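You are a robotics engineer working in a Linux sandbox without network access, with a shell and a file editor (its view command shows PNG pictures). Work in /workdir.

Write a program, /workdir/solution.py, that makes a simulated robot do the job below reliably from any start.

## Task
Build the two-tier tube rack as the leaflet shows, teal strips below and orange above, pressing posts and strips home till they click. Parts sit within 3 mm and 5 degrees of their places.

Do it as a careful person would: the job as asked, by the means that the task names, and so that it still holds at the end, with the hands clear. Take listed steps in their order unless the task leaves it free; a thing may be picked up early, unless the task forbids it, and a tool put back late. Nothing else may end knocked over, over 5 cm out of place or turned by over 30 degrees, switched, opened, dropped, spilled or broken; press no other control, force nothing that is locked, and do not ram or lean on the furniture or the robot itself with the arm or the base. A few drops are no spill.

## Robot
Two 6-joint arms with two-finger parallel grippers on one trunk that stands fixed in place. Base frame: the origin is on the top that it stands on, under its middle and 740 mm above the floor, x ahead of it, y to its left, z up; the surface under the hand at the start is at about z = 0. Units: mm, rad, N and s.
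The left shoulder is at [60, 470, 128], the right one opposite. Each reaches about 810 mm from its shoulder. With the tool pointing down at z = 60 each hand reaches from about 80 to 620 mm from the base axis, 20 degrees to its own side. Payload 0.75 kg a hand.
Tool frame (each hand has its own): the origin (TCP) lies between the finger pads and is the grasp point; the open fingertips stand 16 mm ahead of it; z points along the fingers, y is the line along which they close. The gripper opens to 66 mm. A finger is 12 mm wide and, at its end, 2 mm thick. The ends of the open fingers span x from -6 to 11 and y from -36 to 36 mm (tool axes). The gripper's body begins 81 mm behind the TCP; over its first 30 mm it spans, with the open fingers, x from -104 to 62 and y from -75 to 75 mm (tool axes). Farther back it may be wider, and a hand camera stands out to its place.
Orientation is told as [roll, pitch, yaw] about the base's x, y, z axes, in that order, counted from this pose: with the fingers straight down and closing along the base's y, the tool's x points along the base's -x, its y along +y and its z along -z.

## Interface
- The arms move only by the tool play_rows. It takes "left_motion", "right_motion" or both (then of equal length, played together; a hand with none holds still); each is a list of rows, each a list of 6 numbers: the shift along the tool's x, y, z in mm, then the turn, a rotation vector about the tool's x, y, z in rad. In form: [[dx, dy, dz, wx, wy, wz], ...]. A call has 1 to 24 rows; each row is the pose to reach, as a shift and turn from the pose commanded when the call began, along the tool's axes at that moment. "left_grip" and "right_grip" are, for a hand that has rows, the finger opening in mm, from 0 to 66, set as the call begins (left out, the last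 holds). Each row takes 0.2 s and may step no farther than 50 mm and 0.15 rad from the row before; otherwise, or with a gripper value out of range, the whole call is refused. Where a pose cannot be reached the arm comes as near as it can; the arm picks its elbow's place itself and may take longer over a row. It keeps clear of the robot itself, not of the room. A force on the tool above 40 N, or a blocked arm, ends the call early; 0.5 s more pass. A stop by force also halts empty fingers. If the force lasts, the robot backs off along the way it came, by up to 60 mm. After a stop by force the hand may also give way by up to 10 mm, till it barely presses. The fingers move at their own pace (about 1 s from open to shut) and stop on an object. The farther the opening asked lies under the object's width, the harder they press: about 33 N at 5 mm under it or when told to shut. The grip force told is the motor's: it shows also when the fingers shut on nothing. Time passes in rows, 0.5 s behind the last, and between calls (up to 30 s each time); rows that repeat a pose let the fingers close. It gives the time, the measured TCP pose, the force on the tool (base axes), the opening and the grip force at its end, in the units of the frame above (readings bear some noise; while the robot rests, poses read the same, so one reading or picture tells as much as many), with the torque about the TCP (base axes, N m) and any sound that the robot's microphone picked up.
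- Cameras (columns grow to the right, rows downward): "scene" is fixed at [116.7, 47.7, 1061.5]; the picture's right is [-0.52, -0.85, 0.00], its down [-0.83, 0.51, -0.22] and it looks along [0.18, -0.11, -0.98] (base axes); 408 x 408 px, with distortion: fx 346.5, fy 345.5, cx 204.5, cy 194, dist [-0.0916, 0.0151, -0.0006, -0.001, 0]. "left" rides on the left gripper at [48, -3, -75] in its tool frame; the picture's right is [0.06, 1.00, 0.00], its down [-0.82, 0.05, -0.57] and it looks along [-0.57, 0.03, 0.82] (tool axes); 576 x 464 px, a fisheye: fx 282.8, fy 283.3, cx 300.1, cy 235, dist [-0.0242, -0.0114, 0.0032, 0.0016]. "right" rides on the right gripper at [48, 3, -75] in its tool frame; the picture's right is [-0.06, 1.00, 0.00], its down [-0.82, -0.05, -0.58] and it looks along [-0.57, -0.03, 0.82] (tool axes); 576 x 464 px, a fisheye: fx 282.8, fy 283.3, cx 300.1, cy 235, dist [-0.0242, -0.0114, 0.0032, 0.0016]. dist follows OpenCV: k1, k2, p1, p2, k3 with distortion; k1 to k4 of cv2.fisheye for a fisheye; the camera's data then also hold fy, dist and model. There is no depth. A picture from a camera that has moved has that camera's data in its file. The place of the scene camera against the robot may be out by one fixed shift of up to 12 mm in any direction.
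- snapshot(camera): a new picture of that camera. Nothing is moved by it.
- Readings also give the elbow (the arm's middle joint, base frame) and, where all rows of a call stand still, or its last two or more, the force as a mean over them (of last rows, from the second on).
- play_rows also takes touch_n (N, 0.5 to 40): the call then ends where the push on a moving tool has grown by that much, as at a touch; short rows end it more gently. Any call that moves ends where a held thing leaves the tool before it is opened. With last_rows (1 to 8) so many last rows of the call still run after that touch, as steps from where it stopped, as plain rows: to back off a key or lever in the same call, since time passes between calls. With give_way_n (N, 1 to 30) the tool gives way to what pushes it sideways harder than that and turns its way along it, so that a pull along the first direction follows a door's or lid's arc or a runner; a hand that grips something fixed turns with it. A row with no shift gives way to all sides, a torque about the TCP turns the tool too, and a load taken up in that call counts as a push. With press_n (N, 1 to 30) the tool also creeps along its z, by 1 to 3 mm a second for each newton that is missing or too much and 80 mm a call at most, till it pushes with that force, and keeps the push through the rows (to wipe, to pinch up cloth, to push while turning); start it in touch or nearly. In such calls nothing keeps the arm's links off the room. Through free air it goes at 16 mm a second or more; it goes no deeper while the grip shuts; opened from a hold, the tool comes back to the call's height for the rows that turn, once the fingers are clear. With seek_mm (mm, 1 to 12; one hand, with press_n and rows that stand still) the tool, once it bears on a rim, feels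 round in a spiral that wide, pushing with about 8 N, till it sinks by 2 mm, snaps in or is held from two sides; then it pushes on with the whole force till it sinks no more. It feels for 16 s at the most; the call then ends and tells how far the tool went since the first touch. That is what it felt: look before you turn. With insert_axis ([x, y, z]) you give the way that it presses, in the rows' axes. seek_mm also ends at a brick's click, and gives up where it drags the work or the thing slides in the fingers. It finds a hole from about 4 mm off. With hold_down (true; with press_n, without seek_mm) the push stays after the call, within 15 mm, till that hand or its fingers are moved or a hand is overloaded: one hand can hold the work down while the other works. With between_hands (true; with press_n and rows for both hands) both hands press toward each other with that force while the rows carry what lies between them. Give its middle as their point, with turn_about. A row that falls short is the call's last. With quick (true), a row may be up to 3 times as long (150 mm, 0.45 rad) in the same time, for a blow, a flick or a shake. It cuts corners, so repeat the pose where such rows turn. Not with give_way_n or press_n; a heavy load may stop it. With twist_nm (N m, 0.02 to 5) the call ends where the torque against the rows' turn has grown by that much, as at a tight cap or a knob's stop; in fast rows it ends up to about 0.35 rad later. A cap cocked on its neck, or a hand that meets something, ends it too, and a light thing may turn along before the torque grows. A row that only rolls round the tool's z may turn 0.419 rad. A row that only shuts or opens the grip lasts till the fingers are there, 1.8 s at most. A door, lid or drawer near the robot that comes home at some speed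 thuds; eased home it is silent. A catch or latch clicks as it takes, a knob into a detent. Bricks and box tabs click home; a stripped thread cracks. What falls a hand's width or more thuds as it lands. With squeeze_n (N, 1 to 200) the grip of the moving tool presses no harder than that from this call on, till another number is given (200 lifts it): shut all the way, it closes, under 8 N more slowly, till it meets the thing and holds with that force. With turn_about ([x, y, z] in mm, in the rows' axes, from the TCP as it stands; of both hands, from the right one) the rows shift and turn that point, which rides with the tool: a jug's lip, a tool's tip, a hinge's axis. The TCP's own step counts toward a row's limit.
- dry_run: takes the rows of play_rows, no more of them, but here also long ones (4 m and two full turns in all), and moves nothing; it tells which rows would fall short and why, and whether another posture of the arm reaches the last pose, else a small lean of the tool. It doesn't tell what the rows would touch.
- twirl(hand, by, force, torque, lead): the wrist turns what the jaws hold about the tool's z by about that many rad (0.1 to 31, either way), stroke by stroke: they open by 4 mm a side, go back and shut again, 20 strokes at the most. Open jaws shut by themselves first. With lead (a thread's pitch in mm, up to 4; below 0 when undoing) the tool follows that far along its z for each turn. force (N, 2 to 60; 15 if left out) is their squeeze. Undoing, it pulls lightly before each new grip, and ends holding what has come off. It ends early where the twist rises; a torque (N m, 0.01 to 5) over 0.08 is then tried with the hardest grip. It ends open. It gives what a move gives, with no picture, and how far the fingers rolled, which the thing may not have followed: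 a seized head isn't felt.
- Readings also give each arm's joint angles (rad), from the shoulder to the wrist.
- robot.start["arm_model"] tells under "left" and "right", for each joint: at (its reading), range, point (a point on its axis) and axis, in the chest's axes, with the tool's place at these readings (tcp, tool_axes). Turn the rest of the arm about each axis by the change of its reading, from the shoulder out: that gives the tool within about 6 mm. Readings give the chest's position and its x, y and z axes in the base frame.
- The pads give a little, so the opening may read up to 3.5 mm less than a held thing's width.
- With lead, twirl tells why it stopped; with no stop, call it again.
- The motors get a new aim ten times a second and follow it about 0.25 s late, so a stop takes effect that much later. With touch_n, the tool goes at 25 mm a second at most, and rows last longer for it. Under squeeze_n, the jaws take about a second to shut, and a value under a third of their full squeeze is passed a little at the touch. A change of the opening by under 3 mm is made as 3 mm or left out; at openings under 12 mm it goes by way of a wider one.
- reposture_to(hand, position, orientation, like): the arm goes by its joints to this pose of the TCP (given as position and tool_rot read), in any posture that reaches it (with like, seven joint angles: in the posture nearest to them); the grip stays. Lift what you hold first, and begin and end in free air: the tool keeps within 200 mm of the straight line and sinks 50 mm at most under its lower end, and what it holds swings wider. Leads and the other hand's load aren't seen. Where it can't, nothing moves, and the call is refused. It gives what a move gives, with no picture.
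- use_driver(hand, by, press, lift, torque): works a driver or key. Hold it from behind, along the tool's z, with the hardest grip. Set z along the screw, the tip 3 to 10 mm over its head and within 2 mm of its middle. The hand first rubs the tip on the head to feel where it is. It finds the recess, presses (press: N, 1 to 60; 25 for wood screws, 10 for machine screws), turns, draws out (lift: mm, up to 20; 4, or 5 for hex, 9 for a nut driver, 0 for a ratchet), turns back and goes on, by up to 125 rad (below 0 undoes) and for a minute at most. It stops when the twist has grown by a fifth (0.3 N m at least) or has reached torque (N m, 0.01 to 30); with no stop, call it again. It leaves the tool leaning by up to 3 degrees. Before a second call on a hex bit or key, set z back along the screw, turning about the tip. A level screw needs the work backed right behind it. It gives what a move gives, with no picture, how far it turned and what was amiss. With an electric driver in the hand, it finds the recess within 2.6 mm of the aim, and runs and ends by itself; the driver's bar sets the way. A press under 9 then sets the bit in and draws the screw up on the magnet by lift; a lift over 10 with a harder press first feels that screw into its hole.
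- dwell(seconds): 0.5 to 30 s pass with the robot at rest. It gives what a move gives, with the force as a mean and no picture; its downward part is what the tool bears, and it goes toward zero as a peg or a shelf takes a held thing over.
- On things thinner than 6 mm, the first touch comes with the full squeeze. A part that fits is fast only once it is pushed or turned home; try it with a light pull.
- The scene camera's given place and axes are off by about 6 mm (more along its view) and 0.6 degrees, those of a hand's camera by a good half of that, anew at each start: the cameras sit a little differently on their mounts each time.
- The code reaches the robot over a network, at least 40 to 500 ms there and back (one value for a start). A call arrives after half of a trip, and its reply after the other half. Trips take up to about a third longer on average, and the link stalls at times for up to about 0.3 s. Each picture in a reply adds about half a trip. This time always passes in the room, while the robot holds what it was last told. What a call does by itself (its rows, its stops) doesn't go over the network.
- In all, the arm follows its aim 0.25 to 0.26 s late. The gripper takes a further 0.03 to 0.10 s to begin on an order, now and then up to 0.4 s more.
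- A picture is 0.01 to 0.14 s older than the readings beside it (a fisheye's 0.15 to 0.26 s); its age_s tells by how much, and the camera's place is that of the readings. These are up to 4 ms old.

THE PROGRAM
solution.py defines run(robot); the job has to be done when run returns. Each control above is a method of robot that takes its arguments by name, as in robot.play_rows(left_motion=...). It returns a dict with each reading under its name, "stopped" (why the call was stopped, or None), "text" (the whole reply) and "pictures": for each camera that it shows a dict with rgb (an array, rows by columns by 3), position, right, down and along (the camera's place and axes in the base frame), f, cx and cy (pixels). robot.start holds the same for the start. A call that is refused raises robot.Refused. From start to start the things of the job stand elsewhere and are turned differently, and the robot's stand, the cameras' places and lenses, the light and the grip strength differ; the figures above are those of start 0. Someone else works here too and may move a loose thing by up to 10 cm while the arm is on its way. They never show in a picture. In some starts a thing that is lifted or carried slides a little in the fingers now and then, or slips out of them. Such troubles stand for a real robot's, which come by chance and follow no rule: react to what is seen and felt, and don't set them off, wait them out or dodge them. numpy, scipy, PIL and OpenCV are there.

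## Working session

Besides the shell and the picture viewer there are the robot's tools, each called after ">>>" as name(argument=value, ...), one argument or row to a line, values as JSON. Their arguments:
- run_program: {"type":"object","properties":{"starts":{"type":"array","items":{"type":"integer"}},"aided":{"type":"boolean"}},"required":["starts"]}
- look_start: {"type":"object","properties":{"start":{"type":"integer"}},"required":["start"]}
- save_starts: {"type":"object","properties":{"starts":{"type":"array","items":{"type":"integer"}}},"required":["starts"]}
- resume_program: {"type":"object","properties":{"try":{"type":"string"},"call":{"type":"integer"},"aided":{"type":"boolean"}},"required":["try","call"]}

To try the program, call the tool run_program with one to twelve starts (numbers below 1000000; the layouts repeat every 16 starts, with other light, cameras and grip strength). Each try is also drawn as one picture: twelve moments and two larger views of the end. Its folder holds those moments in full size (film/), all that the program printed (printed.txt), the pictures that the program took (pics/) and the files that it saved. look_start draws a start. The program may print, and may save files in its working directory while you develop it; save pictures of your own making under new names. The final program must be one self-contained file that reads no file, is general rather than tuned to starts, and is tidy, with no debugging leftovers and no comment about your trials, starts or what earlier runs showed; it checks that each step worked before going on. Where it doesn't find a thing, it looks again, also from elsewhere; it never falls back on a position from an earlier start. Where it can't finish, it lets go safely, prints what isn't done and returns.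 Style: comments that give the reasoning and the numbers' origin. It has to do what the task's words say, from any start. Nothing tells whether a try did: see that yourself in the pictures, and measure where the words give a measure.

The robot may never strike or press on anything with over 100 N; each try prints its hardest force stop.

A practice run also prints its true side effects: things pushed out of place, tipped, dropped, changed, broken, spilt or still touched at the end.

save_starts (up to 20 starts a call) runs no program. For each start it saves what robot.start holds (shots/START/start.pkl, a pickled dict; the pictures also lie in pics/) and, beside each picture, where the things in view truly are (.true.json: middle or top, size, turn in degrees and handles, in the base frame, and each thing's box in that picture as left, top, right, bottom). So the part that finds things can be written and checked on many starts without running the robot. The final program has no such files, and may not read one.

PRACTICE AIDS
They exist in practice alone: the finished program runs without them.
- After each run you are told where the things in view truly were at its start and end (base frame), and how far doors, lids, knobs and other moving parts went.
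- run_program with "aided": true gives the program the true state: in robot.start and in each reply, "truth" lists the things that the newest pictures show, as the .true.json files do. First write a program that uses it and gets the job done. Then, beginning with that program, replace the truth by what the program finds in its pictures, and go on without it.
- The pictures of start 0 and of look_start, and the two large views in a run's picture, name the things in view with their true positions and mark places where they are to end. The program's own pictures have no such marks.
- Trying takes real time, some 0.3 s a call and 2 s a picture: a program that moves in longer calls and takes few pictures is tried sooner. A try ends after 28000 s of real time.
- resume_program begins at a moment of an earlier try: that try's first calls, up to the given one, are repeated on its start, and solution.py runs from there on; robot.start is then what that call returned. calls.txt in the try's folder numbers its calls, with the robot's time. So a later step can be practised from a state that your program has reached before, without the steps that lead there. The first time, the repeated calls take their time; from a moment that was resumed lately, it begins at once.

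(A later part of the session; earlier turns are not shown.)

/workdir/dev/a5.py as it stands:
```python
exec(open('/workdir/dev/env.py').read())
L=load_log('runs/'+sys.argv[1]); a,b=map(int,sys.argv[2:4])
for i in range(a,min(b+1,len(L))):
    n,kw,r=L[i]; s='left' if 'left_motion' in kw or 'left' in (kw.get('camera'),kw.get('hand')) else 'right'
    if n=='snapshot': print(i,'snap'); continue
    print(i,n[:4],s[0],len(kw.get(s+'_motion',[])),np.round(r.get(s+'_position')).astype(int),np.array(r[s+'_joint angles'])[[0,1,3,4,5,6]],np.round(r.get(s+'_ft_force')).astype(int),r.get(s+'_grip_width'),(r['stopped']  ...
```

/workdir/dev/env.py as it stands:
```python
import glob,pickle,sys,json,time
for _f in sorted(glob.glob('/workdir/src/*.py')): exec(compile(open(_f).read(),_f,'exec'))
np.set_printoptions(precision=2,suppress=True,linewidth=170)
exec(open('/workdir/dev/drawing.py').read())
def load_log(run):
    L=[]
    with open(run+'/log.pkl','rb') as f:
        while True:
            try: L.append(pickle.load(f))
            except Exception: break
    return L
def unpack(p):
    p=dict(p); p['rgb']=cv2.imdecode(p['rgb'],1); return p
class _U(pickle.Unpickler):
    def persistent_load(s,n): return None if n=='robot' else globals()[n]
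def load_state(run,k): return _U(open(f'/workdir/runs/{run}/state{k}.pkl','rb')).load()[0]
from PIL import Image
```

```bash
cd /workdir; cat src/d_arm.py
```

```text
# ---------------------------------------------------------------- the arms
# Six joints: waist, shoulder (from upright), elbow (from stretched), forearm roll, wrist pitch, wrist roll.
# Lengths and ranges come from the robot's arm model; the ranges are kept clear of the stops, of the
# stretched elbow and of the straight wrist, where small moves of the tool need large ones of the joints.

UPPER_ARM, FOREARM, HAND = 305.9, 300.0, 199.8
ARM_KINK = 0.1974       # the upper arm is L-shaped: its chord leans this much at a reading of 0
JOINT_LOW = np.array([-2.2, -1.2, 0.36, -1.9, 0.25, -2.9])
JOINT_HIGH = np.array([2.2, 1.33, 2.6, 1.9, 2.08, 2.9])
COMMAND_LOW, COMMAND_HIGH = JOINT_LOW - [0.1, 0.1, 0.16, 0.1, 0.15, 0.1], JOINT_HIGH + 0.08
DOWN = np.diag([-1.0, 1.0, -1.0])       # the tool's axes at roll = pitch = yaw = 0
SIGN = {"left": 1, "right": -1}
SHOULDER, SINK_STEP = np.eye(6)[1], 0.0065
BEARING = 12.0      # N upward: more than the joints' friction shows, so the hand stands on something


def shoulder_of(side):
    return np.array([60.0, 470.0 * SIGN[side], 128.0])


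def chain(shoulder, q):
    """The elbow, the wrist, the joints' axes and the tool's pose."""
    waist = rot_z(q[0])
    upper, fore = waist @ rot_y(q[1]), waist @ rot_y(q[1] + q[2])
    hand = fore @ rot_z(q[3]) @ rot_y(q[4]) @ rot_z(q[5])
    elbow = shoulder + UPPER_ARM * upper[:, 2]
    wrist = elbow + FOREARM * fore[:, 2]
    axes = np.array([Z, waist[:, 1], waist[:, 1], fore[:, 2], (fore @ rot_z(q[3]))[:, 1], hand[:, 2]])
    return elbow, wrist, axes, pose(wrist + HAND * hand[:, 2], hand)


def tool_at(shoulder, q):
    return chain(shoulder, q)[3]


def jacobian(shoulder, q, point):
    """How a point carried by the tool shifts and how the tool turns with each joint, in base axes."""
    elbow, wrist, axes, _ = chain(shoulder, q)
    return np.r_[np.cross(axes, point - np.array([shoulder, shoulder, elbow, wrist, wrist, wrist])).T, axes.T]


def joints_for(shoulder, T):
    """The elbow-up joint angles for a tool pose, or for many; out of reach, the elbow comes out stretched."""
    wrist = T[..., :3, 3] - HAND * T[..., :3, 2] - shoulder
    x, y, z = np.moveaxis(wrist, -1, 0)
    elbow = np.arccos(np.clip((x * x + y * y + z * z - UPPER_ARM ** 2 - FOREARM ** 2) / (2 * UPPER_ARM * FOREARM), -1, 1))
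    waist = np.arctan2(y, x)
    lean = np.arctan2(np.hypot(x, y), z) - np.arctan2(FOREARM * np.sin(elbow), UPPER_ARM + FOREARM * np.cos(elbow))
    along, across = pointing(waist, lean + elbow), pointing(waist + np.pi / 2, np.pi / 2 + 0 * waist)
    M = np.stack([np.cross(across, along), across, along], -2) @ T[..., :3, :3]
    return np.stack([waist, lean, elbow, np.arctan2(M[..., 1, 2], M[..., 0, 2]), np.arccos(np.clip(M[..., 2, 2], -1, 1)),
                     np.arctan2(M[..., 2, 1], -M[..., 2, 0])], -1)


def pointing(azimuth, lean):
    return np.stack([np.cos(azimuth) * np.sin(lean), np.sin(azimuth) * np.sin(lean), np.cos(lean)], -1)


def between(A, B, share):
    """A pose on the straight way from A to B."""
    return nudged(A, share * step_to(A, B))


class Calibration:
    """A Kalman filter for what the motors' readings leave out, and for where the rack stands.

    Each arm has six joint offsets, a fixed error at the tool, and a further one that drifts as the arm
    travels. Every picture of the rack measures the camera against the rack and so corrects them all.
    """

    OFFSETS = np.array([0.02, 0.025, 0.03, 0.04, 0.05, 0.05])       # "mostly 2 to 6 degrees" in all
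    FIXED = np.array([1.5, 1.0, 1.5, 0.005, 0.005, 0.005])          # the camera mount's turn is about 0.3 degrees
    DRIFT = np.array([0.9, 0.9, 0.9, 0.003, 0.003, 0.003])          # what a fit of the above leaves over
    RACK = slice(36, 39)

    def __init__(self):
        self.state = np.zeros(39)
        self.cov = spread(*np.tile(np.r_[self.OFFSETS, self.FIXED, self.DRIFT], 2), 15, 15, 0.04)

    def part(self, side, index):
        first = 6 * index + (0 if side == "left" else 18)
        return slice(first, first + 6)

    def offsets(self, side):
        return self.state[self.part(side, 0)]

    def tool_error(self, side):
        return nudged(np.eye(4), self.state[self.part(side, 1)] + self.state[self.part(side, 2)])

    @property
    def rack(self):
        x, y, yaw = self.state[self.RACK]
        return pose((x, y, 0), rot_z(yaw))

    def set_rack(self, place, sigmas):
        self.state[self.RACK] = place[0, 3], place[1, 3], np.arctan2(place[1, 0], place[0, 0])
        self.cov[self.RACK] = self.cov[:, self.RACK] = 0
        self.loosen_rack(sigmas)

    def loosen_rack(self, sigmas):
        self.cov[self.RACK, self.RACK] += spread(*sigmas)

    def travelled(self, side, distance):
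        kept, drift = np.exp(-distance / 400), self.part(side, 2)
        self.state[drift] *= kept
        self.cov[drift] *= kept
        self.cov[:, drift] *= kept
        self.cov[drift, drift] += spread(*self.DRIFT) * (1 - kept ** 2)

    def sensitivity(self, arm, q, with_rack):
        """How the state moves the arm's camera, as a step along the camera's axes."""
        tool = arm.true_pose(q)
        camera = tool @ arm.mount
        back = np.kron(np.eye(2), camera[:3, :3].T)

        def carried_by(T):
            axes = T[:3, :3].T
            return back @ np.block([[axes.T, np.cross(axes, camera[:3, 3] - T[:3, 3]).T], [np.zeros((3, 3)), axes.T]])

        H = np.zeros((6, 39))
        H[:, self.part(arm.side, 0)] = back @ jacobian(arm.shoulder, q + self.offsets(arm.side), camera[:3, 3])
        H[:, self.part(arm.side, 1)] = H[:, self.part(arm.side, 2)] = carried_by(tool)
        if with_rack:
            H[:, self.RACK] = -carried_by(pose(self.rack[:3, 3]))[:, [0, 1, 5]]
        return H

    def camera_cov(self, arm, q, with_rack):
        H = self.sensitivity(arm, q, with_rack)
        return H @ self.cov @ H.T + spread(0.15, 0.15, 0.15, 0.0007, 0.0007, 0.0007)    # the readings' noise

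    def learn(self, arm, q, camera, cov):
        """Takes over a camera pose (against the rack) that was fitted with camera_cov as its prior."""
        prior = self.camera_cov(arm, q, True)
        gain = self.cov @ self.sensitivity(arm, q, True).T @ np.linalg.inv(prior)
        self.state = self.state + gain @ step_to(arm.true_pose(q) @ arm.mount, camera)
        self.cov = self.cov + gain @ (cov - prior) @ gain.T


class Setback(Exception):
    """Something went wrong that another attempt may put right."""


class Arm:
    """Moves one arm by its joint readings, making up for the joints' sag and friction.

    A joint comes to rest at command + sag - friction * direction; both are estimated from every move.
    """

    FRICTION = np.array([0.0045, 0.013, 0.012, 0.003, 0.003, 0.003])    # half the dead band seen at reversals
    STIFFNESS = np.array([43e3, 265e3, 227e3, 100e3, 80e3, 10e3])        # N mm/rad: torque readings against lag

    def __init__(self, robot, side, calibration):
        self.robot, self.side, self.calibration = robot, side, calibration
        self.shoulder = shoulder_of(side)
        self.clicked = False
        self.wall = 110.0 if side == "right" else np.inf    # from the shoulder; the survey measures it
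        self.note(robot.start)
        self.command, self.load = self.q.copy(), None       # the load's place is in tool axes
        self.direction, self.white = np.zeros(6), np.zeros(2)
        self.play = np.column_stack([[0, 0.012, 0.007, 0, 0, 0], self.FRICTION])
        self.play_cov = np.array([spread(0.006, 0.3 * f) for f in self.FRICTION])
        self.lens = Picture(robot.start["pictures"][side])
        self.mount = self.read_mount = inverse(self.read_pose(robot.start)) @ self.lens.place
        self.mount_support = 0.4
        self.find_fingers(self.lens)

    def read_pose(self, reply):
        return pose(reply[self.side + "_position"],
                    Rotation.from_euler("xyz", reply[self.side + "_tool_rot"]).as_matrix() @ DOWN)

    def note(self, reply):
        self.reply = reply
        # The pose and the joint angles are read with noise of their own, about 0.2 mm each: take the mean.
        k, angles = -SIGN[self.side], np.array(reply[self.side + "_joint angles"])[[0, 1, 3, 4, 5, 6]]
        by_angles = angles * [k, 1, 1, k, 1, k] + [0, ARM_KINK, -ARM_KINK, 0, 0, 0]
        by_pose = joints_for(self.shoulder, self.read_pose(reply))
        self.q = (by_angles + by_pose) / 2 if np.abs(by_pose - by_angles).max() < 0.02 else by_angles
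        self.opening = reply[self.side + "_grip_width"]
        self.force = np.array(reply[self.side + "_ft_force"], float)
        self.clicked |= "heard: snap" in reply.get("text", "")

    def true_pose(self, q=None):
        q = self.q if q is None else q
        return tool_at(self.shoulder, q + self.calibration.offsets(self.side)) @ self.calibration.tool_error(self.side)

    def joints(self, T):
        """The readings at which the tool truly has this pose."""
        flange = T @ inverse(self.calibration.tool_error(self.side))
        return joints_for(self.shoulder, flange) - self.calibration.offsets(self.side)

    def elbow_room(self, q):
        """A folded arm's upper link, 100 mm wide, sticks out backward: it nears the wall as the waist turns inward."""
        lean, inward = q[..., 1] - ARM_KINK, -SIGN[self.side] * q[..., 0]
        return self.wall - (20 * np.cos(lean) - 300 * np.sin(lean)) * np.sin(inward) - 50 * np.abs(np.cos(inward))

    def off_wall(self, q):
        """The upper link brought forward till it is clear of the wall; the hand keeps its direction and rises."""
        while self.elbow_room(q) < 0 and q[1] < ARM_KINK:
            q = q + [0, 0.01, -0.01, 0, 0, 0]
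        return q

    def slack(self, q):
        """How far the joints are from the nearest end of their ranges, or from the wall, in rad."""
        return np.minimum(np.minimum(q - JOINT_LOW, JOINT_HIGH - q).min(-1), self.elbow_room(q) / 100)

    def take_command(self):
        """Rows count from the commanded pose, which no reading tells; a move to a stated pose makes it known."""
        for rise in (0, 15, 40):        # it is refused close to the robot's own body
            self.command = np.clip(self.joints(shifted(self.true_pose(), rise * Z)) - self.play[:, 0], COMMAND_LOW, COMMAND_HIGH)
            T = tool_at(self.shoulder, self.command)
            try:
                return self.note(self.robot.reposture_to(
                    hand=self.side, position=T[:3, 3].tolist(), like=list(self.reply[self.side + "_joint angles"]),
                    orientation=Rotation.from_matrix(T[:3, :3] @ DOWN).as_euler("xyz").tolist()))
            except self.robot.Refused:
                self.command = self.q - self.play[:, 0]

    def send(self, commands, grip=None, **options):
        """Plays commanded joint angles as rows, split where a row would be too long. False if they fell short."""
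        way, last = [], self.command
        for q in np.clip(commands, COMMAND_LOW, COMMAND_HIGH):
            way += list(self.in_rows(last, q, 46, 0.14))
            last = q
        if grip is not None:
            options[self.side + "_grip"] = float(grip)
        for first in range(0, len(way), 24):
            chunk, start, before = way[first:first + 24], tool_at(self.shoulder, self.command), self.q
            options[self.side + "_motion"] = [step_to(start, tool_at(self.shoulder, q)).tolist() for q in chunk]
            self.note(self.robot.play_rows(**options))
            self.calibration.travelled(self.side, np.abs(self.q - before) @ [400, 500, 400, 150, 200, 150])
            self.command = chunk[-1]
            if self.reply["stopped"]:
                self.command = self.q.copy()
                raise Setback(self.reply["stopped"])
            if self.load and self.opening < 5:
                raise Setback("the part has slipped out of the fingers")
            if "out of reach" in self.reply["text"]:
                self.take_command()
                return False
        return True

    def follow(self, targets, grip=None, hold=0, free=True, **options):
        """Leads the readings through the targets. A joint that hardly has to move is left to its friction."""
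        commands, before, last = [], self.q, self.q
        for q in targets:
            self.direction = np.sign(q - last) * (np.abs(q - last) > 0.0008)
            last = np.where(self.direction != 0, q, last)
            commands.append(last - self.play[:, 0] + self.direction * self.play[:, 1])
        done = self.send(commands + commands[-1:] * hold, grip, **options)
        if done and free:
            self.learn_play(self.direction != 0, self.q - before)
        return done

    def learn_play(self, driven, moved):
        for j in np.flatnonzero(driven):
            # The sag goes with the posture. A joint that stuck shows only that its friction is at least the lag.
            self.play_cov[j, 0, 0] += min(0.02 * np.abs(moved[[1, 2, j]]).sum(), 0.006) ** 2 + 0.0007 ** 2
            stuck = 0.0015 * (abs(moved[j]) < 0.0007)
            h = np.array([1, -self.direction[j]])
            gain = self.play_cov[j] @ h / (h @ self.play_cov[j] @ h + 0.0013 ** 2)
            self.play[j] += gain * (self.q[j] - self.command[j] - stuck * self.direction[j] - h @ self.play[j])
            self.play_cov[j] -= np.outer(gain, h @ self.play_cov[j])

    def in_rows(self, start, goal, shift, turn):
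        """Joint angles up to the goal, all turning evenly, in as few rows as keep within this shift and turn."""
        for count in range(1, 120):
            way = np.linspace(start, goal, count + 1)
            poses = [tool_at(self.shoulder, q) for q in way]
            steps = (step_to(a, b) for a, b in zip(poses, poses[1:]))
            if all(np.linalg.norm(s[:3]) < shift and np.linalg.norm(s[3:]) < turn for s in steps):
                break
        return way[1:]

    def swing_way(self, start, goal):
        return [self.off_wall(q) for q in self.in_rows(start, goal, 42, 0.13)]

    def line(self, T, pace=25.0, **options):
        """Straight to a true pose, by `pace` mm a row."""
        start = self.true_pose()
        step = step_to(start, T)
        count = int(max(np.linalg.norm(step[:3]), 300 * np.linalg.norm(step[3:])) / pace) + 1
        return self.follow([self.joints(between(start, T, (i + 1) / count)) for i in range(count)], **options)

    def settle(self, T, points, tolerance, tries=5, most_force=np.inf):
        """Corrects till the given points of the tool's frame are within tolerance (per base axis) of their aims."""
        for attempt in range(tries + 1):
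            miss = apply(T, points) - apply(self.true_pose(), points)
            if np.linalg.norm(miss / tolerance, axis=1).max() < 1:
                return True
            if attempt == tries or self.force[2] > most_force or not self.line(T, hold=1):
                return False

    def poised(self, q):
        """The command that leaves the joints at these readings, the shoulder just about to move down."""
        return q - self.play[:, 0] + SHOULDER * self.play[1, 1]

    def rates(self, point):
        """How a point (base axes) that the tool carries moves with each joint."""
        return jacobian(self.shoulder, self.q + self.calibration.offsets(self.side), point)[:3]

    def sink(self, point, most):
        """Lowers a point (base axes) till it meets something, by `most` mm at the most.

        The shoulder moves alone: were the other joints driven too, they would push the hand aside once it is
        stopped. A step is about 3 mm, and a touch ends with a push of 3 to 8 N.
        """
        rest, drop = self.q, -self.rates(point)[2]
        for count in range(1, int(most / drop[1] / SINK_STEP) + 2):
            before = self.q
            self.send([self.poised(rest) + SHOULDER * SINK_STEP * count] * 2)
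            say("        sink", round(drop @ (self.q - before), 1), round(drop[1] * SINK_STEP, 1), self.force[2])
            # The first step may be spent on taking up the friction.
            if count > 1 and drop @ (self.q - before) < 0.4 * drop[1] * SINK_STEP or self.clicked:
                return

    def press(self, point, home, most, deepest):
        """Presses a point of the tool's frame straight down, harder and harder up to `most` N, and eases off again.

        It ends at a click, or where the point gives way: `deepest` mm under its home, or 10 mm aside. Gives how far
        from its home the point was then. The joints are springs: each is commanded past its reading by its share
        of the load, so the hand stays put.
        """
        rest, give = self.poised(self.q), -self.rates(home)[2] / self.STIFFNESS
        for force in range(8, most + 1, 4):
            self.send(rest + np.outer([force - 2, force, force], give))
            off = apply(self.true_pose(), point) - home
            say("      press", force, off, self.force, self.clicked)
            if self.clicked or np.linalg.norm(self.force) > 33 or off[2] < -deepest or np.abs(off[:2]).max() > 10:
                break
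        self.send(rest + np.outer(np.linspace(force, 0, 4)[1:], give))
        say("      eased", self.force, self.clicked, self.opening)
        return off

    def grip(self, opening, rows=1, **options):
        return self.send([self.command] * rows, opening, **options)

    def snapshot(self):
        data = self.robot.snapshot(camera=self.side)["pictures"][self.side]
        if self.mount_support < 0.85 and not self.load:
            self.find_fingers(Picture(data))
        return Shot(data, self)

    def find_fingers(self, picture):
        """The camera sits several mm off its stated place; the picture that shows the fingers best tells by how much."""
        body = Body(fingers(self.opening), inverse(self.read_mount), spread(4, 4, 4, 0.005, 0.005, 0.005), carried=True)
        align(picture, np.eye(4), np.zeros((6, 6)), [body], searches=3)
        if body.support > self.mount_support:
            self.mount, self.mount_support = inverse(body.place), body.support
```

```bash
cd /workdir; for s in 68 73; do grep "DROP\|rests\|tipping\|pinched\|tipped\|SETBACK\|FAILED\|CRASH" runs/023_start$s/debug.txt | cut -c1-150; echo; done; python3 dev/a5.py 023_start56 413 436 | cut -c1-170
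```

```text
267 DROP rail 68 inf 2
278     rests 90 [5191 5056 5046 5224 5027 5094] [ 512.  -440.3    0.7]
278     tipping [inf inf inf inf inf inf inf inf inf inf inf inf]
278 SETBACK there is no room to turn a rail upright
283     rests 0 [5091 5005 4964 5090 4888 4950] [ 511.1 -434.2    0.7]
293 DROP rail 70 inf 2
304     rests 0 [4415 4370 4230 4302 4210 4297] [ 515.4 -433.6    0.7]
313 DROP rail 82 inf 2
324     rests 0 [4284 4192 4077 4214 4084 4178] [ 510.9 -420.4    0.5]
333 DROP rail 76 inf 2

241 DROP rail 72 1.524430765739017 24
255     rests -90 [9328 8742 9038 9453 9476 9988] [192.7 163.9  -0.5]
255     tipping [ 0.1 19.5  0.1 27.   0.2 27.   0.2 27.   0.1 18.8  0.1 19.6]
261     pinched 13.6 [40.6 16.   4.8]
262     tipped [41.6 -6.9 28.5] [-7.5  5.8  1.1]
269     rests 0 [7963 8242 7585 7409 7477 7354] [208.7 161.   -0.5]
282 DROP rail 76 3.9697823799920853 24
295     rests -90 [8046 7805 8203 8428 8724 8631] [202.3 187.9   0. ]
295     tipping [ 0.  15.9  0.  15.7  0.  17.3  0.  17.1  0.  14.6  0.  14.9]
299     pinched 13.6 [41.8 17.4  3.7]
300     tipped [44.5 -4.1 29.1] [-6.9  3.5  0.5]
306     rests 0 [8791 8368 7848 8113 7900 8132] [215.5 195.8   0. ]
316 DROP rail 80 10.370108891786769 24
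317 SETBACK stopped in row 23 (left hand): the force on the tool passed its limit at 42 N (the readings are from after the stop); the commanded pose i
340 DROP rail 70 1.148426444794108 24
454 DROP rail 77 22.246655200778317 24
460 SETBACK stopped in row 1 (right hand): the force on the tool passed its limit at 40 N (the readings are from after the stop); the commanded pose i

413 snap
414 play r 5 [ 190 -299  100] [ 1.   -0.31  2.34 -0.09  1.21 -0.27] [ 1 -2 -6] 66.0  []
415 snap
416 play r 19 [ 235 -273   35] [ 0.59  0.14  2.19  0.36  1.18 -2.47] [ 0 -1  6] 27.9  []
417 play r 4 [ 234 -273   28] [ 0.59  0.14  2.2   0.38  1.15 -2.52] [-3 -2  1] 27.9 in row 4 (right hand): the force on the tool passed its limit  []
418 play r 4 [ 237 -273   74] [ 0.59  0.03  2.15  0.35  1.28 -2.45] [-1 -1 -5] 27.9  []
419 play r 13 [ 243 -314   90] [ 0.84 -0.1   2.2  -0.17  1.3  -0.73] [5 5 0] 66.0  []
420 snap
421 play r 6 [ 172 -304   94] [ 0.97 -0.34  2.39  0.01  1.21 -0.07] [4 5 1] 66.0  []
422 snap
423 play r 21 [ 237 -271   34] [ 0.6   0.14  2.18  0.36  1.18 -2.48] [2 1 3] 27.9  []
424 play r 4 [ 233 -271   26] [ 0.6   0.16  2.19  0.38  1.16 -2.52] [-1  0 -6] 27.9 in row 4 (right hand): the force on the tool passed its limit  []
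425 play r 4 [ 238 -272   77] [ 0.59  0.04  2.14  0.35  1.31 -2.46] [-2 -2 -6] 27.9  []
426 play r 14 [ 217 -309   87] [ 0.9  -0.18  2.29 -0.13  1.24 -0.45] [6 5 0] 66.0  []
427 snap
428 play r 4 [ 184 -300   68] [ 1.16 -0.11  2.33 -0.24  1.25 -0.36] [2 1 3] 66.0  []
429 snap
430 play r 20 [ 234 -268   40] [ 0.61  0.12  2.19  0.37  1.19 -2.48] [0 2 3] 27.9  []
431 play r 2 [ 236 -271   37] [ 0.6   0.13  2.19  0.36  1.18 -2.48] [1 2 3] 27.9  []
432 play r 4 [ 234 -270   21] [ 0.61  0.16  2.21  0.37  1.12 -2.5 ] [ 1 -3 20] 27.2  []
433 play r 3 [ 233 -269   20] [ 0.61  0.15  2.22  0.38  1.11 -2.5 ] [ 6 -4 18] 27.5  []
434 play r 4 [ 226 -268   15] [ 0.63  0.16  2.23  0.38  1.09 -2.49] [3 1 8] 13.3  []
435 play r 16 [ 186 -254   39] [ 1.58 -0.02  2.51 -0.87  1.01 -0.71] [1 2 2] 13.3  []
436 play r 2 [ 186 -254   39] [ 1.58 -0.02  2.51 -0.87  1.01 -0.7 ] [1 1 4] 28.6  []
```

View /workdir/runs/023_start56/film.png

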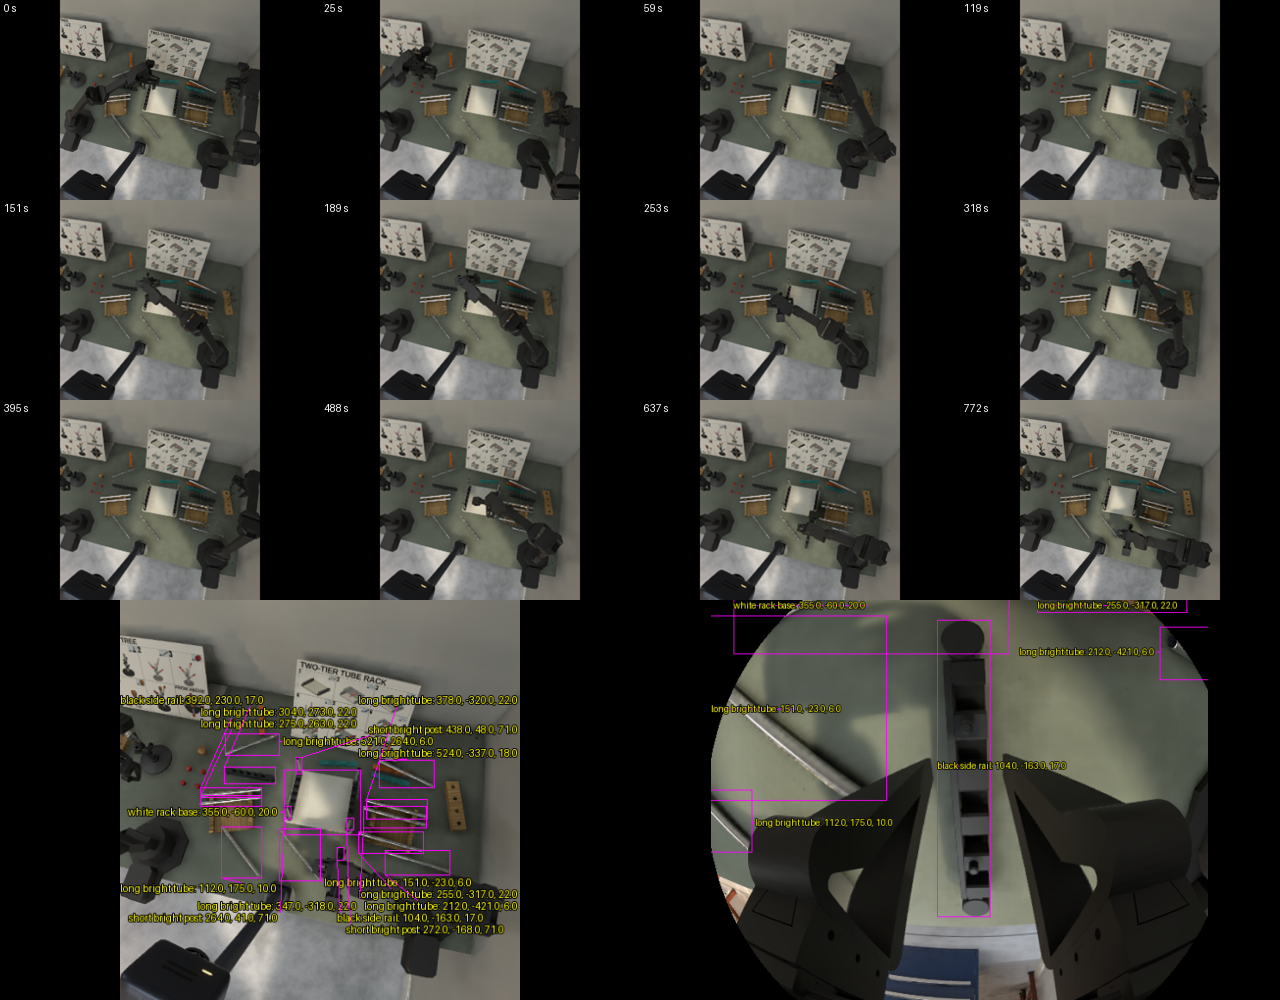

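```bash
cd /workdir; cat dev/slips.py; cat dev/build.py; cat dev/x_drop.py | head -30; cat dev/t_base.py; for r in 016 018 019 022; do python3 dev/slips.py $r 2>&1 | cut -c1-200; done
```

```text
import pickle,glob,sys,numpy as np
for d in sorted(glob.glob('/workdir/runs/*')):
    if not any(d.split('/')[-1].startswith(p) for p in sys.argv[1:]): continue
    try:
        if 'left the tool' not in open(d+'/debug.txt').read(): continue
    except: continue
    f=open(d+'/log.pkl','rb'); L=[]
    try:
        while 1:
            n,kw,r=pickle.load(f); r.pop('pictures',None); L.append((n,kw,r))
    except EOFError: pass
    for i,(n,kw,r) in enumerate(L):
        if 'left the tool' in str(r.get('stopped')):
            s='left' if 'left hand' in r['stopped'] else 'right'
            j=max(k for k in range(i) if L[k][1].get(s+'_grip')==0)
            print(d[-11:],i,i-j,r['stopped'][:18],'dt',round(r['clock']-L[j][2]['clock'],1),'d',np.round(np.array(r[s+'_position'])-L[j][2][s+'_position']),'rows',len(kw[s+'_motion']),'w',L[j][2][s+'_grip_width'],r[s+'_grip_width'],'thud' in r['text'])
import sys,glob,argparse
# python3 dev/build.py [--final] [--last STEP] [--resume RUN STEP] [extra files] -> solution.py
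a=argparse.ArgumentParser(); a.add_argument('extra',nargs='*'); a.add_argument('--last',type=int,default=99); a.add_argument('--resume',nargs=2); a.add_argument('--final',action='store_true'); a=a.parse_args()
s=''.join(open(p).read() for p in sorted(glob.glob('/workdir/src/*.py'))+a.extra)
if not a.final:
    s+=open('/workdir/dev/trace.py').read()+f"_LAST={a.last}\n_RESUME={(a.resume[0],int(a.resume[1])) if a.resume else None}\n"
open('/workdir/solution.py','w').write(s); compile(s,'solution.py','exec')


def drop_rolled(job, thing, roll, height):
    starts = holds(job.arms, thing.kind, thing.place, job.relief(thing))
    plan = Plan(thing, starts, starts)
    if plan.cost > 6:
        return None
    plan = job.take(plan)
    arm = plan.arm
    job.lift(arm, 45)
    relief = job.relief()
    spots = job.free_spots(thing)
    wide = grid_of(np.linspace(-90, 90, 13), np.linspace(-50, 50, 6), [0])
    spots = spots[relief.depths(apply(spots, wide))[1] == 0]
    spots = np.r_[spots, spots @ pose(rotation=rot_z(np.pi))]
    goals = np.concatenate([shifted(spots, height * Z) @ pose(rotation=rot_x(k * roll)) @ inverse(arm.load.place) for k in (1, -1)])
    cost = pose_costs(arm, goals, 40, relief, 30) + 0.3 * np.abs(arm.joints(goals) - arm.q).sum(1)
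    say("DROP", thing.kind, round(np.degrees(roll)), cost.min(), len(spots))
    job.travel(arm, arm.joints(goals[cost.argmin()]), hold=2)
    job.lost = Thing(thing.kind, arm.true_pose() @ arm.load.place)
    arm.load = None
    arm.grip(50, 4)
    job.lift(arm, 60)
    return arm


def run(robot):
    job = Job(robot)
    job.survey()
    job.checkpoint(0)
exec(open('/workdir/dev/env.py').read())
def views(run):
    L=load_log(run)
    class R: start=dict(L[0][2],pictures={k:unpack(v) for k,v in L[0][2]['pictures'].items()})
    cal=Calibration(); arms={s:Arm(R,s,cal) for s in SIGN}
    for s,a in arms.items(): a.find_fingers(Picture(R.start['pictures'][s]))
    V=[]; truth={}
    for n,kw,r in L:
        for t in r.get('truth') or []: truth[(t['name'],tuple(t['centre']))]=t
        if n=='snapshot':
            a=arms[kw['camera']]; a.note(last); p=Shot(unpack(r['pictures'][a.side]),a); V.append((a,p,a.q))
        else: last=r
    return cal,arms,V,list(truth.values())
def calibrate(run,verbose=True):
    cal,arms,V,truth=views(run); tb=[t for t in truth if 'base' in t['name']][0]
    out=[]; lastq={}
    for i,(a,p,q) in enumerate(V):
        if a.side in lastq: cal.travelled(a.side,np.abs(q-lastq[a.side])@[400,500,400,150,200,150])
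        lastq[a.side]=q
        cam=a.true_pose(q)@a.mount
        if i==0:
            t0=time.time(); F=find_plates(PlanView(p,15)); 
            if verbose: print('plates',len(F),[(f[:2,3].round(),round(np.degrees(np.arctan2(f[1,0],f[0,0])))) for f in F[:2]],round(time.time()-t0,2))
            cal.set_rack(F[0],(25,25,0.1))
            b=Body(BASE,cal.rack); c2,C=align(p,cam,cal.camera_cov(a,q,True)*0.3,[b],p.mask,3)
        b=Body(BASE,cal.rack); c2,C=align(p,cam,cal.camera_cov(a,q,True),[b],p.mask,3)
        s=step_to(cam,c2); out.append(f'{b.seen}:{b.support:.2f}:{np.linalg.norm(s[:3]):.0f}')
        if b.seen>80 and b.support>0.55: cal.learn(a,q,c2,C[:6,:6])
    if verbose: print(run[-2:],' '.join(out)); print('   rack',cal.state[36:38],np.degrees(cal.state[38]).round(1),tb['centre'],tb['yaw'],np.degrees(cal.offsets('left')),np.degrees(cal.offsets('right')))
    return cal,arms,V,truth
if __name__=='__main__':
    for run in sorted(glob.glob('runs/009_*')): calibrate(run)
/016_start8 221 1 stopped in row 3 ( dt 1.5 d [ 1.  0. 21.] rows 4 w 9.6 0.0 False
/018_start0 536 1 stopped in row 4 ( dt 2.1 d [-1. -1. 45.] rows 4 w 19.1 0.0 False
019_start50 114 1 stopped in row 3 ( dt 1.8 d [ 0.  0. 25.] rows 4 w 10.1 0.0 False
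019_start50 195 5 stopped in row 5 ( dt 11.7 d [183.  11.  70.] rows 7 w 11.2 0.0 False
019_start53 714 2 stopped in row 6 ( dt 4.1 d [-11. -39. 142.] rows 17 w 11.0 0.0 True
019_start53 768 30 stopped in row 3 ( dt 47.0 d [-4.  0. 28.] rows 4 w 13.1 16.6 False
019_start57 404 1 stopped in row 4 ( dt 2.0 d [-1.  1. 47.] rows 4 w 19.2 0.0 False
022_start48 446 2 stopped in row 1 ( dt 2.8 d [ 0.  0. 48.] rows 24 w 19.2 0.0 False
022_start68 1868 2 stopped in row 6 ( dt 4.1 d [   5. -109.  144.] rows 14 w 19.2 0.0 False
```

```bash
cd /workdir; cat src/e_find.py
```

```text
# ---------------------------------------------------------------- finding things on the table

CELL = 2.0      # mm a pixel in a plan view
GROUND = np.stack(np.meshgrid(np.arange(-60, 760, CELL), np.arange(-780, 560, CELL), indexing="ij"), -1)


class Shot(Picture):
    """A hand camera's picture with its fingers masked; the arm's calibration gives `camera` and `cov`."""

    def __init__(self, data, arm):
        super().__init__(data)
        self.arm, self.q = arm, arm.q
        self.mask = finger_mask(self, arm.mount, arm.opening)
        self.locate()

    def locate(self):
        self.camera = self.arm.true_pose(self.q) @ self.arm.mount
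        self.cov = self.arm.calibration.camera_cov(self.arm, self.q, False)

    def laid_out(self, points):
        """What it shows at a grid of points: log brightness, log red/green, log blue/green, and 1 where that holds."""
        uv, white = self.pixels(apply(inverse(self.camera), points)), self.arm.white
        r, g, b = np.moveaxis(np.log(self.colours(uv, self.rgb.astype(np.float32)) + 8), -1, 0)
        r += 0.2 * ramp(r - np.log(263), -0.06, -0.01) * ramp(r - b, 0.3, 0.6)       # a burnt-out red is redder than it reads
        valid = self.inside(uv) & (self.colours(uv, self.mask) == 0)
        return np.dstack([(r + g + b) / 3, r - g - white[0], b - g - white[1], valid]).astype(np.float32)

    def shows(self, points):
        uv = self.pixels(apply(inverse(self.camera), points))
        return self.inside(uv, 8) & (self.colours(uv[None], self.mask)[0] == 0)

    def range_of(self, place):
        return np.linalg.norm(place[:3, 3] - self.camera[:3, 3])


class PlanView:
    """A picture laid out on a level plane."""

    def __init__(self, shot, height):
        self.height = height
        image = shot.laid_out(np.dstack([GROUND, np.full(GROUND.shape[:2], float(height))]))
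        # Beyond 55 degrees from the vertical, things hide each other and a pixel covers several mm.
        image[..., 3] *= np.linalg.norm(GROUND - shot.camera[:2, 3], axis=-1) < 1.43 * (shot.camera[2, 3] - height)
        left, top, columns, rows = cv2.boundingRect(image[..., 3].astype(np.uint8))
        self.crop = np.s_[top:top + max(rows, 1), left:left + max(columns, 1)]
        self.image, self.corner = image[self.crop].copy(), GROUND[top, left]

    def turned(self, angle):
        """The view resampled with its rows running along `angle`, and the map from (row, column) to base x, y."""
        axes = np.array([[-np.sin(angle), np.cos(angle)], [np.cos(angle), np.sin(angle)]]).T
        size = np.ceil(np.abs(axes.T) @ self.image.shape[:2]).astype(int) + 2
        shift = np.array(self.image.shape[:2]) / 2 - axes @ size / 2
        warp = np.column_stack([axes, shift])[::-1][:, [1, 0, 2]]
        image = cv2.warpAffine(self.image, warp, tuple(size[::-1].tolist()),
                               flags=cv2.INTER_LINEAR | cv2.WARP_INVERSE_MAP)
        return image, np.column_stack([CELL * axes, self.corner + CELL * shift])


def box_mean(image, along, across):
    return cv2.blur(image, (int(along / CELL) | 1, int(across / CELL) | 1), borderType=cv2.BORDER_CONSTANT)


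def both_sides(image, distance, axis=0):
    return np.roll(image, int(distance / CELL), axis), np.roll(image, -int(distance / CELL), axis)


def ramp(x, low, high):
    return np.clip((x - low) / (high - low), 0, 1)


def best_peaks(score, to_base, angle, least):
    rows, columns = np.nonzero((score > least) & (score == cv2.dilate(score, np.ones((9, 31), np.uint8))))
    return [(score[r, c], to_base @ [r, c, 1], angle) for r, c in zip(rows, columns)]


def find_plates(view):
    """Places where a bright plate lies between two dark rails, the likeliest first."""
    found = []
    for angle in np.arange(0, np.pi, np.pi / 36):
        image, to_base = view.turned(angle)
        valid = (image[..., 3] > 0.99).astype(np.float32)

        def level(along, across):
            seen = box_mean(valid, along, across)
            return np.where(seen > 0.3, box_mean(image[..., 0] * valid, along, across) / (seen + 1e-6), np.nan)

        rails = np.fmax(*both_sides(level(16, 170), RAIL_X, 1))
        rims = np.fmin(*both_sides(level(150, 24), 86))
        beyond = np.fmax(*both_sides(level(150, 20), 122))
        middle = level(150, 150)
        score = np.minimum(middle, rims) - rails + 1.5 * np.minimum(rims - beyond, 0.5)
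        found += best_peaks(np.nan_to_num(score).astype(np.float32), to_base, angle, 0.5)
    return [pose((*xy, 0), rot_z(angle)) for _, xy, angle in sorted(found, key=lambda f: -f[0])]


def coloured(image, kind):
    """How much each pixel has the colour of a strip or of a rail, from 0 to 1."""
    light, red, blue = np.moveaxis(image[..., :3], -1, 0)
    if kind == "rail":
        return ramp(np.percentile(light, 60) - light, 0.2, 0.5) * ramp(red + blue, -0.12, -0.02)
    return ramp(red + 0.3 * blue, 0.2, 0.32) if kind == "orange strip" else ramp(-red, 0.35, 0.55)


def bar_evidence(image, kind):
    """How much each pixel looks like the middle line of such a part lying along the rows, from 0 to 1.

    Against the white plate, the table has red/green -0.06 and blue/green -0.07, wood 0.25 and -0.5,
    steel 0 and 0.04, orange 0.55 and -0.3 to -0.7; teal has red/green -0.6; a rail is half as bright as the table.
    """
    core = box_mean(image, 10, 6)
    light, red, blue = core[..., 0], core[..., 1], core[..., 2]
    if kind in RODS:
        # Against each side, steel is bluer, or less green, or not as coloured, or grey and of another brightness.
        sides = [np.max([ramp(bluer, 0.02, 0.07), ramp(bluer + redder, 0.03, 0.08) * ramp(bluer, -0.03, 0),
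                         ramp(np.abs(redder), 0.12, 0.25), ramp(np.abs(lighter), 0.15, 0.35) * ramp(blue, -0.03, 0.01)], axis=0)
                 for lighter, redder, bluer, _ in (np.moveaxis(core - side, -1, 0) for side in both_sides(core, 12))]
        around = np.minimum(*both_sides(light, 22))
        return (np.minimum(*sides) * ramp(blue, -0.18, -0.08) * ramp(np.abs(red), 0.25, 0.12)
                * ramp(light - around, -0.6, -0.35))
    if kind == "rail":
        wide = box_mean(image[..., 0], 14, 18)
        return ramp(np.minimum(*both_sides(light, 22)) - wide, 0.15, 0.5) * ramp(np.abs(red), 0.25, 0.12)
    return box_mean(coloured(image, kind), 2, 18) - np.minimum(*both_sides(box_mean(coloured(image, kind), 2, 6), 20))


def bar_scores(image, kind):
    """For a part with its middle at each pixel: the share of its length that shows, and the share that is in view."""
    valid = (box_mean(image[..., 3], 10, 26) > 0.99).astype(np.float32)
    evidence, length = bar_evidence(image, kind) * valid, LENGTH[kind]
    overrun = np.maximum(*both_sides(box_mean(evidence, 24, 2), length / 2 + 16, 1))
    return (box_mean(1.3 * evidence - 0.3 * valid, length, 6) - 0.2 * overrun).astype(np.float32), box_mean(valid, length, 6)


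def find_bars(view, kinds):
    """Parts lying flat: (score, kind, place)."""
    found = []
    for angle in np.arange(0, np.pi, np.pi / 60):
        image, to_base = view.turned(angle)
        for kind in kinds:
            for value, xy, _ in best_peaks(bar_scores(image, kind)[0], to_base, angle, 0.33):
                found.append((value, kind, pose((*xy, view.height if kind in RODS else 0), rot_z(angle))))
    return found


def trace_bar(shot, kind, place, along, across):
    """The best place for a lying part within so many mm of this one, and the share of it that shows there."""
    x, y = np.meshgrid(np.arange(-220, 220.1, CELL), np.arange(-60, 60.1, CELL))
    score, in_view = bar_scores(shot.laid_out(apply(place, np.dstack([x, y, 0 * x + 8 * (kind not in RODS)]))), kind)
    near = (np.abs(x) <= along) & (np.abs(y) <= across)
    best = np.unravel_index(np.where(near, score - 2e-4 * np.hypot(x, y), -1).argmax(), x.shape)
    return place @ pose((x[best], y[best], 0)), score[best] / max(in_view[best], 0.2)


def match_outlines(shot, kind, place):
    """For each way in which a strip or rail may rest near this place: the area (mm2) by which its outline covers more of
    its colour than of the ground, and the place where it does so."""
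    x, y = np.meshgrid(np.arange(-125, 126.0), np.arange(-50, 51.0))
    ground = np.dstack([x, y, 0 * x])
    turns = [place @ pose(rotation=rot_z(angle)) for angle in np.radians(np.arange(-4, 4.1, 1))]
    images = [shot.laid_out(apply(turn, ground)) for turn in turns]
    images = [(2 * coloured(image, kind) - 1) * (image[..., 3] > 0.99) for image in images]
    found = []
    for _, way, _ in resting_ways(kind, place):
        shape, local = PIECES[kind][0]
        eye, points = (apply(inverse(way @ local), p) for p in (shot.camera[:3, 3], apply(place, ground[12:-12, 12:-12])))
        outline = np.isfinite(shape.hits(eye, (points - eye).reshape(-1, 3), 0)).reshape(points.shape[:2])
        areas = np.array([cv2.matchTemplate(image.astype(np.float32), outline.astype(np.float32), cv2.TM_CCORR) for image in images])
        turn, row, column = np.unravel_index(areas.argmax(), areas.shape)
        found.append((areas.max(), turns[turn] @ pose((column - 12, row - 12, 0))))
    return found


def trace_rod(shot, place, length, along, across):
    """Looks for a lying rod within so many mm of a place. Gives the share of it that shows, and measurements:
    (a point of it, a direction, how far the point has to move that way, the doubt of that), in the place's axes."""
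    eye = apply(inverse(place), shot.camera[:3, 3])
    up = unit(eye * [0, 1, 1])
    side, half = np.cross(up, X), length / 2

    # Its middle is the straight line with the most evidence; lines are told by their offsets at the two ends.
    x, y = np.meshgrid(np.arange(10 - half, half - 9, CELL), np.arange(-50, 50.1, CELL))
    image = shot.laid_out(apply(place, x[..., None] * X + y[..., None] * side))
    valid = (box_mean(image[..., 3], 2, 26) > 0.99).astype(np.float32)
    evidence = cv2.GaussianBlur(bar_evidence(image, "tube") * valid, (1, 7), 1, sigmaY=1.0)
    lines = grid_of(*[np.arange(-across, across + 0.1, 0.5)] * 2)
    rows = (lines @ [0.5 - x[0] / length, 0.5 + x[0] / length] + 50) / CELL
    at = np.dstack([np.broadcast_to(np.arange(x.shape[1]), rows.shape), rows])
    best = (shot.colours(at, evidence).mean(1) - 1e-4 * (lines ** 2).sum(1)).argmax()
    found, measured = shot.colours(at[best], evidence), []
    for k, offset in zip((-1, 1), lines[best]):
        mine = found * (k * x[0] > 0)
        if mine.sum() > 6:
            middle = mine @ x[0] / mine.sum()
            measured.append((middle * X, side, np.interp(middle, [-half, half], lines[best]), 1.2))

        # Along a rod only the grain changes, so its end is the first change on the way out that is well above that.
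        s, t = np.meshgrid(np.arange(half - along - 20, half + along + 3, 0.5), np.linspace(-4.2, 4.2, 9))
        skin = k * s[..., None] * X + (t + offset)[..., None] * side + np.sqrt(TUBE_RADIUS ** 2 - t * t)[..., None] * up
        image = cv2.GaussianBlur(shot.laid_out(apply(place, skin)), (0, 1), 2.5)
        # The mean of roots plays down a change in the narrow highlight alone.
        change = np.sqrt(np.linalg.norm(np.gradient(image, axis=1) * [1, 0, 4, 0], axis=2)).mean(0) ** 2
        peaks = np.r_[False, (change[1:-1] > change[:-2]) & (change[1:-1] >= change[2:]), False] & (s[0] > half - along)
        strength = peaks * ramp(change / max(np.median(change[:60]), 0.002), 2.5, 6)
        lead = strength - np.r_[0, np.maximum.accumulate(strength)[:-1]]
        end = lead.argmax()
        if lead[end] > 0.2 and image[:, end, 3].min() > 0.99:
            slant = (eye[0] - k * half) / (eye @ up - TUBE_RADIUS)
            measured.append((k * half * X, X - slant * up, k * (s[0, end] - half), 0.7))
    return found.sum() / max(shot.colours(at[best], valid).sum(), 20), measured


def fit_rod(shot, place, cov, length, along, across):
    """Joins a rod's measurements with what was known: its place, covariance, the share that shows, and the ends seen."""
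    step = np.zeros(6)
    for _ in range(2):
        share, measured = trace_rod(shot, nudged(place, step), length, along, across)
        moves = np.array([np.r_[way, np.cross(point, way)] / doubt for point, way, _, doubt in measured]).reshape(-1, 6)
        misses = np.array([by / doubt for _, _, by, doubt in measured]) + moves @ step
        likely = misses ** 2 < 4 ** 2 * (np.diag(moves @ cov @ moves.T) + 1)
        moves, misses = moves[likely], misses[likely]
        gain = cov @ moves.T @ np.linalg.inv(moves @ cov @ moves.T + np.eye(len(moves)))
        step = gain @ misses
    say("      rod", len(measured), likely.sum(), np.array([m[2] for m in measured]))
    return nudged(place, step), cov - gain @ moves @ cov, share, np.count_nonzero(moves[:, 0])


def pocket_filled(shot, seat, k):
    """Whether a tube's end lies in its pocket; None if that is hidden.

    In its pocket it is about twice as bright as the rail, and lower than the rail's top, which stays dark all round.
    Anywhere else it covers some of the back wall or of a rib, or leaves the pocket dark.
    """
    top = RAIL_TOP - POCKET_FLOOR - TUBE_RADIUS
    wall, ribs, tube = [shot.laid_out(apply(seat, (grid_of(x, y, [z]) * [k, 1, 1]).reshape(len(y), -1, 3))) for x, y, z in (
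        (np.arange(111, 115.1, 0.5), [-3, 0, 3], top), ([99, 103, 107], [-12, -9.5, 9.5, 12], top),
        ([100, 103, 106], np.linspace(-3, 3, 5), 5.5))]
    if min(image[..., 3].min() for image in (wall, ribs, tube)) < 0.99:
        return None
    rail = np.median(ribs[..., 0])
    covered = max(wall[..., 0].min(1).max(), np.median(ribs[..., 0], 1).max())
    return bool(covered - rail < 0.55 and tube[..., 0].mean() - rail > -0.1)


BLOCK_PITCH = 46.0      # between the holes of the wooden block that holds the posts


def find_post_tops(shots):
    """Standing posts: a dark hole at a post's height that several pictures agree on, the more so in a row of four."""
    votes, views = np.zeros(GROUND.shape[:2]), np.zeros(GROUND.shape[:2])
    for shot in shots:
        view = PlanView(shot, POST_FOOT + POST_LENGTH)
        light, size = view.image[..., 0], cv2.getStructuringElement(cv2.MORPH_ELLIPSE, (9, 9))
        hole = cv2.morphologyEx(cv2.GaussianBlur(light, (0, 0), 1.0), cv2.MORPH_BLACKHAT, size)
        valid = cv2.erode(view.image[..., 3], size, borderValue=0)
        votes[view.crop] += valid * cv2.GaussianBlur(cv2.dilate(ramp(hole, 0.15, 0.7), np.ones((3, 3))), (0, 0), 0.7)
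        views[view.crop] += valid
    score = (votes / (views + 1.2)).astype(np.float32)
    peaks = (score > 0.25) & (score == cv2.dilate(score, np.ones((13, 13), np.uint8)))
    angles = np.radians(np.arange(180.0))
    steps = BLOCK_PITCH * np.arange(-3, 4)[:, None, None] * np.column_stack([np.cos(angles), np.sin(angles)])
    near, found = cv2.dilate(score, np.ones((3, 3))), []
    for value, xy in zip(score[peaks], GROUND[peaks]):
        row = near[tuple(cells_of(xy + steps).T)]
        mates = max(row[:, first:first + 4].sum(1).max() for first in range(4)) - row[0, 3]
        found.append((value + mates / 3, "post", standing_at(*xy)))
    return found


class Thing(Body):
    """A loose part, one in the rack (placed in the rack's axes), or a held one (in the tool's)."""

    def __init__(self, kind, place, cov=None, held=False):
        super().__init__(PIECES[kind], place, cov)
        self.kind, self.length = kind, LENGTH[kind]
        self.misses = 0.0       # for each grasp, a cost for the times that it has failed
        self.source = None      # where a held part was taken from
        self.fallen = False     # whether it may have tumbled
        self.ends = 0           # how often an end of a lying rod has shown where it should
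        if kind == "post" and self.standing and not held:
            self.pieces, self.place = STANDING_POST, standing_at(*place[:2, 3])

    @property
    def standing(self):
        return abs(self.place[2, 0]) > 0.8

    def line(self, count=2):
        return apply(self.place, np.outer(np.linspace(-0.5, 0.5, count), X * self.length))

    def doubt(self, scale=1.0):
        """How far off a place from a plan view may be: strips and rails lie flat, rods may lie on other things."""
        if self.standing:       # in the block; its ring tells little about its height
            return spread(0.5, 3 * scale, 3 * scale, 0, 0.01, 0.01)
        if self.kind in RODS:
            return spread(8 * scale, 4 * scale, 5 * scale, 0, 0.035 * scale, 0.03 * scale)
        return spread(5 * scale, 4 * scale, 1, 0.01, 0.01, 0.04 * scale)

    def overlaps(self, other, gap):
        """Whether a good part of this thing lies within `gap` of the other's middle line."""
        points = apply(inverse(other.place), self.line(9))
        off = np.hypot(np.maximum(np.abs(points[:, 0]) - other.length / 2, 0),
                       np.hypot(points[:, 1], points[:, 2] * other.standing))
        if self.standing:
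            off = np.linalg.norm((self.line(9) - other.place[:3, 3])[:, :2], axis=1)
        return (off < gap).mean() > 0.4

    def best_shots(self, shots):
        """Up to four pictures that show the most of it from the closest."""
        shares = [shot.shows(self.line(7)).mean() / shot.range_of(self.place) for shot in shots]
        return [shots[i] for i in np.argsort(shares)[::-1][:4] if shares[i] > 0.5 * max(shares)]

    def fit(self, shots):
        """Refines the pose picture by picture; gives the share of its edges that were found."""
        seen = found = 0
        for shot in self.best_shots(shots):
            self.cov = align(shot, shot.camera, shot.cov, [self], shot.mask)[1][6:12, 6:12]
            seen, found = seen + self.seen, found + self.seen * self.support
        self.seen, self.support = seen, found / max(seen, 1)
        return self.support

    def trace(self, shots):
        """A lying rod's flanks mirror the table, so its ends tell its height better than its edges do."""
        self.cov = self.doubt(1.5)
        for shot in self.best_shots(shots):
            cov = self.cov + spread(1.5, 1.5, 1, 0, 0.005, 0.005)
            self.place, self.cov = fit_rod(shot, self.place, cov, self.length, 25, 10)[:2]
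```

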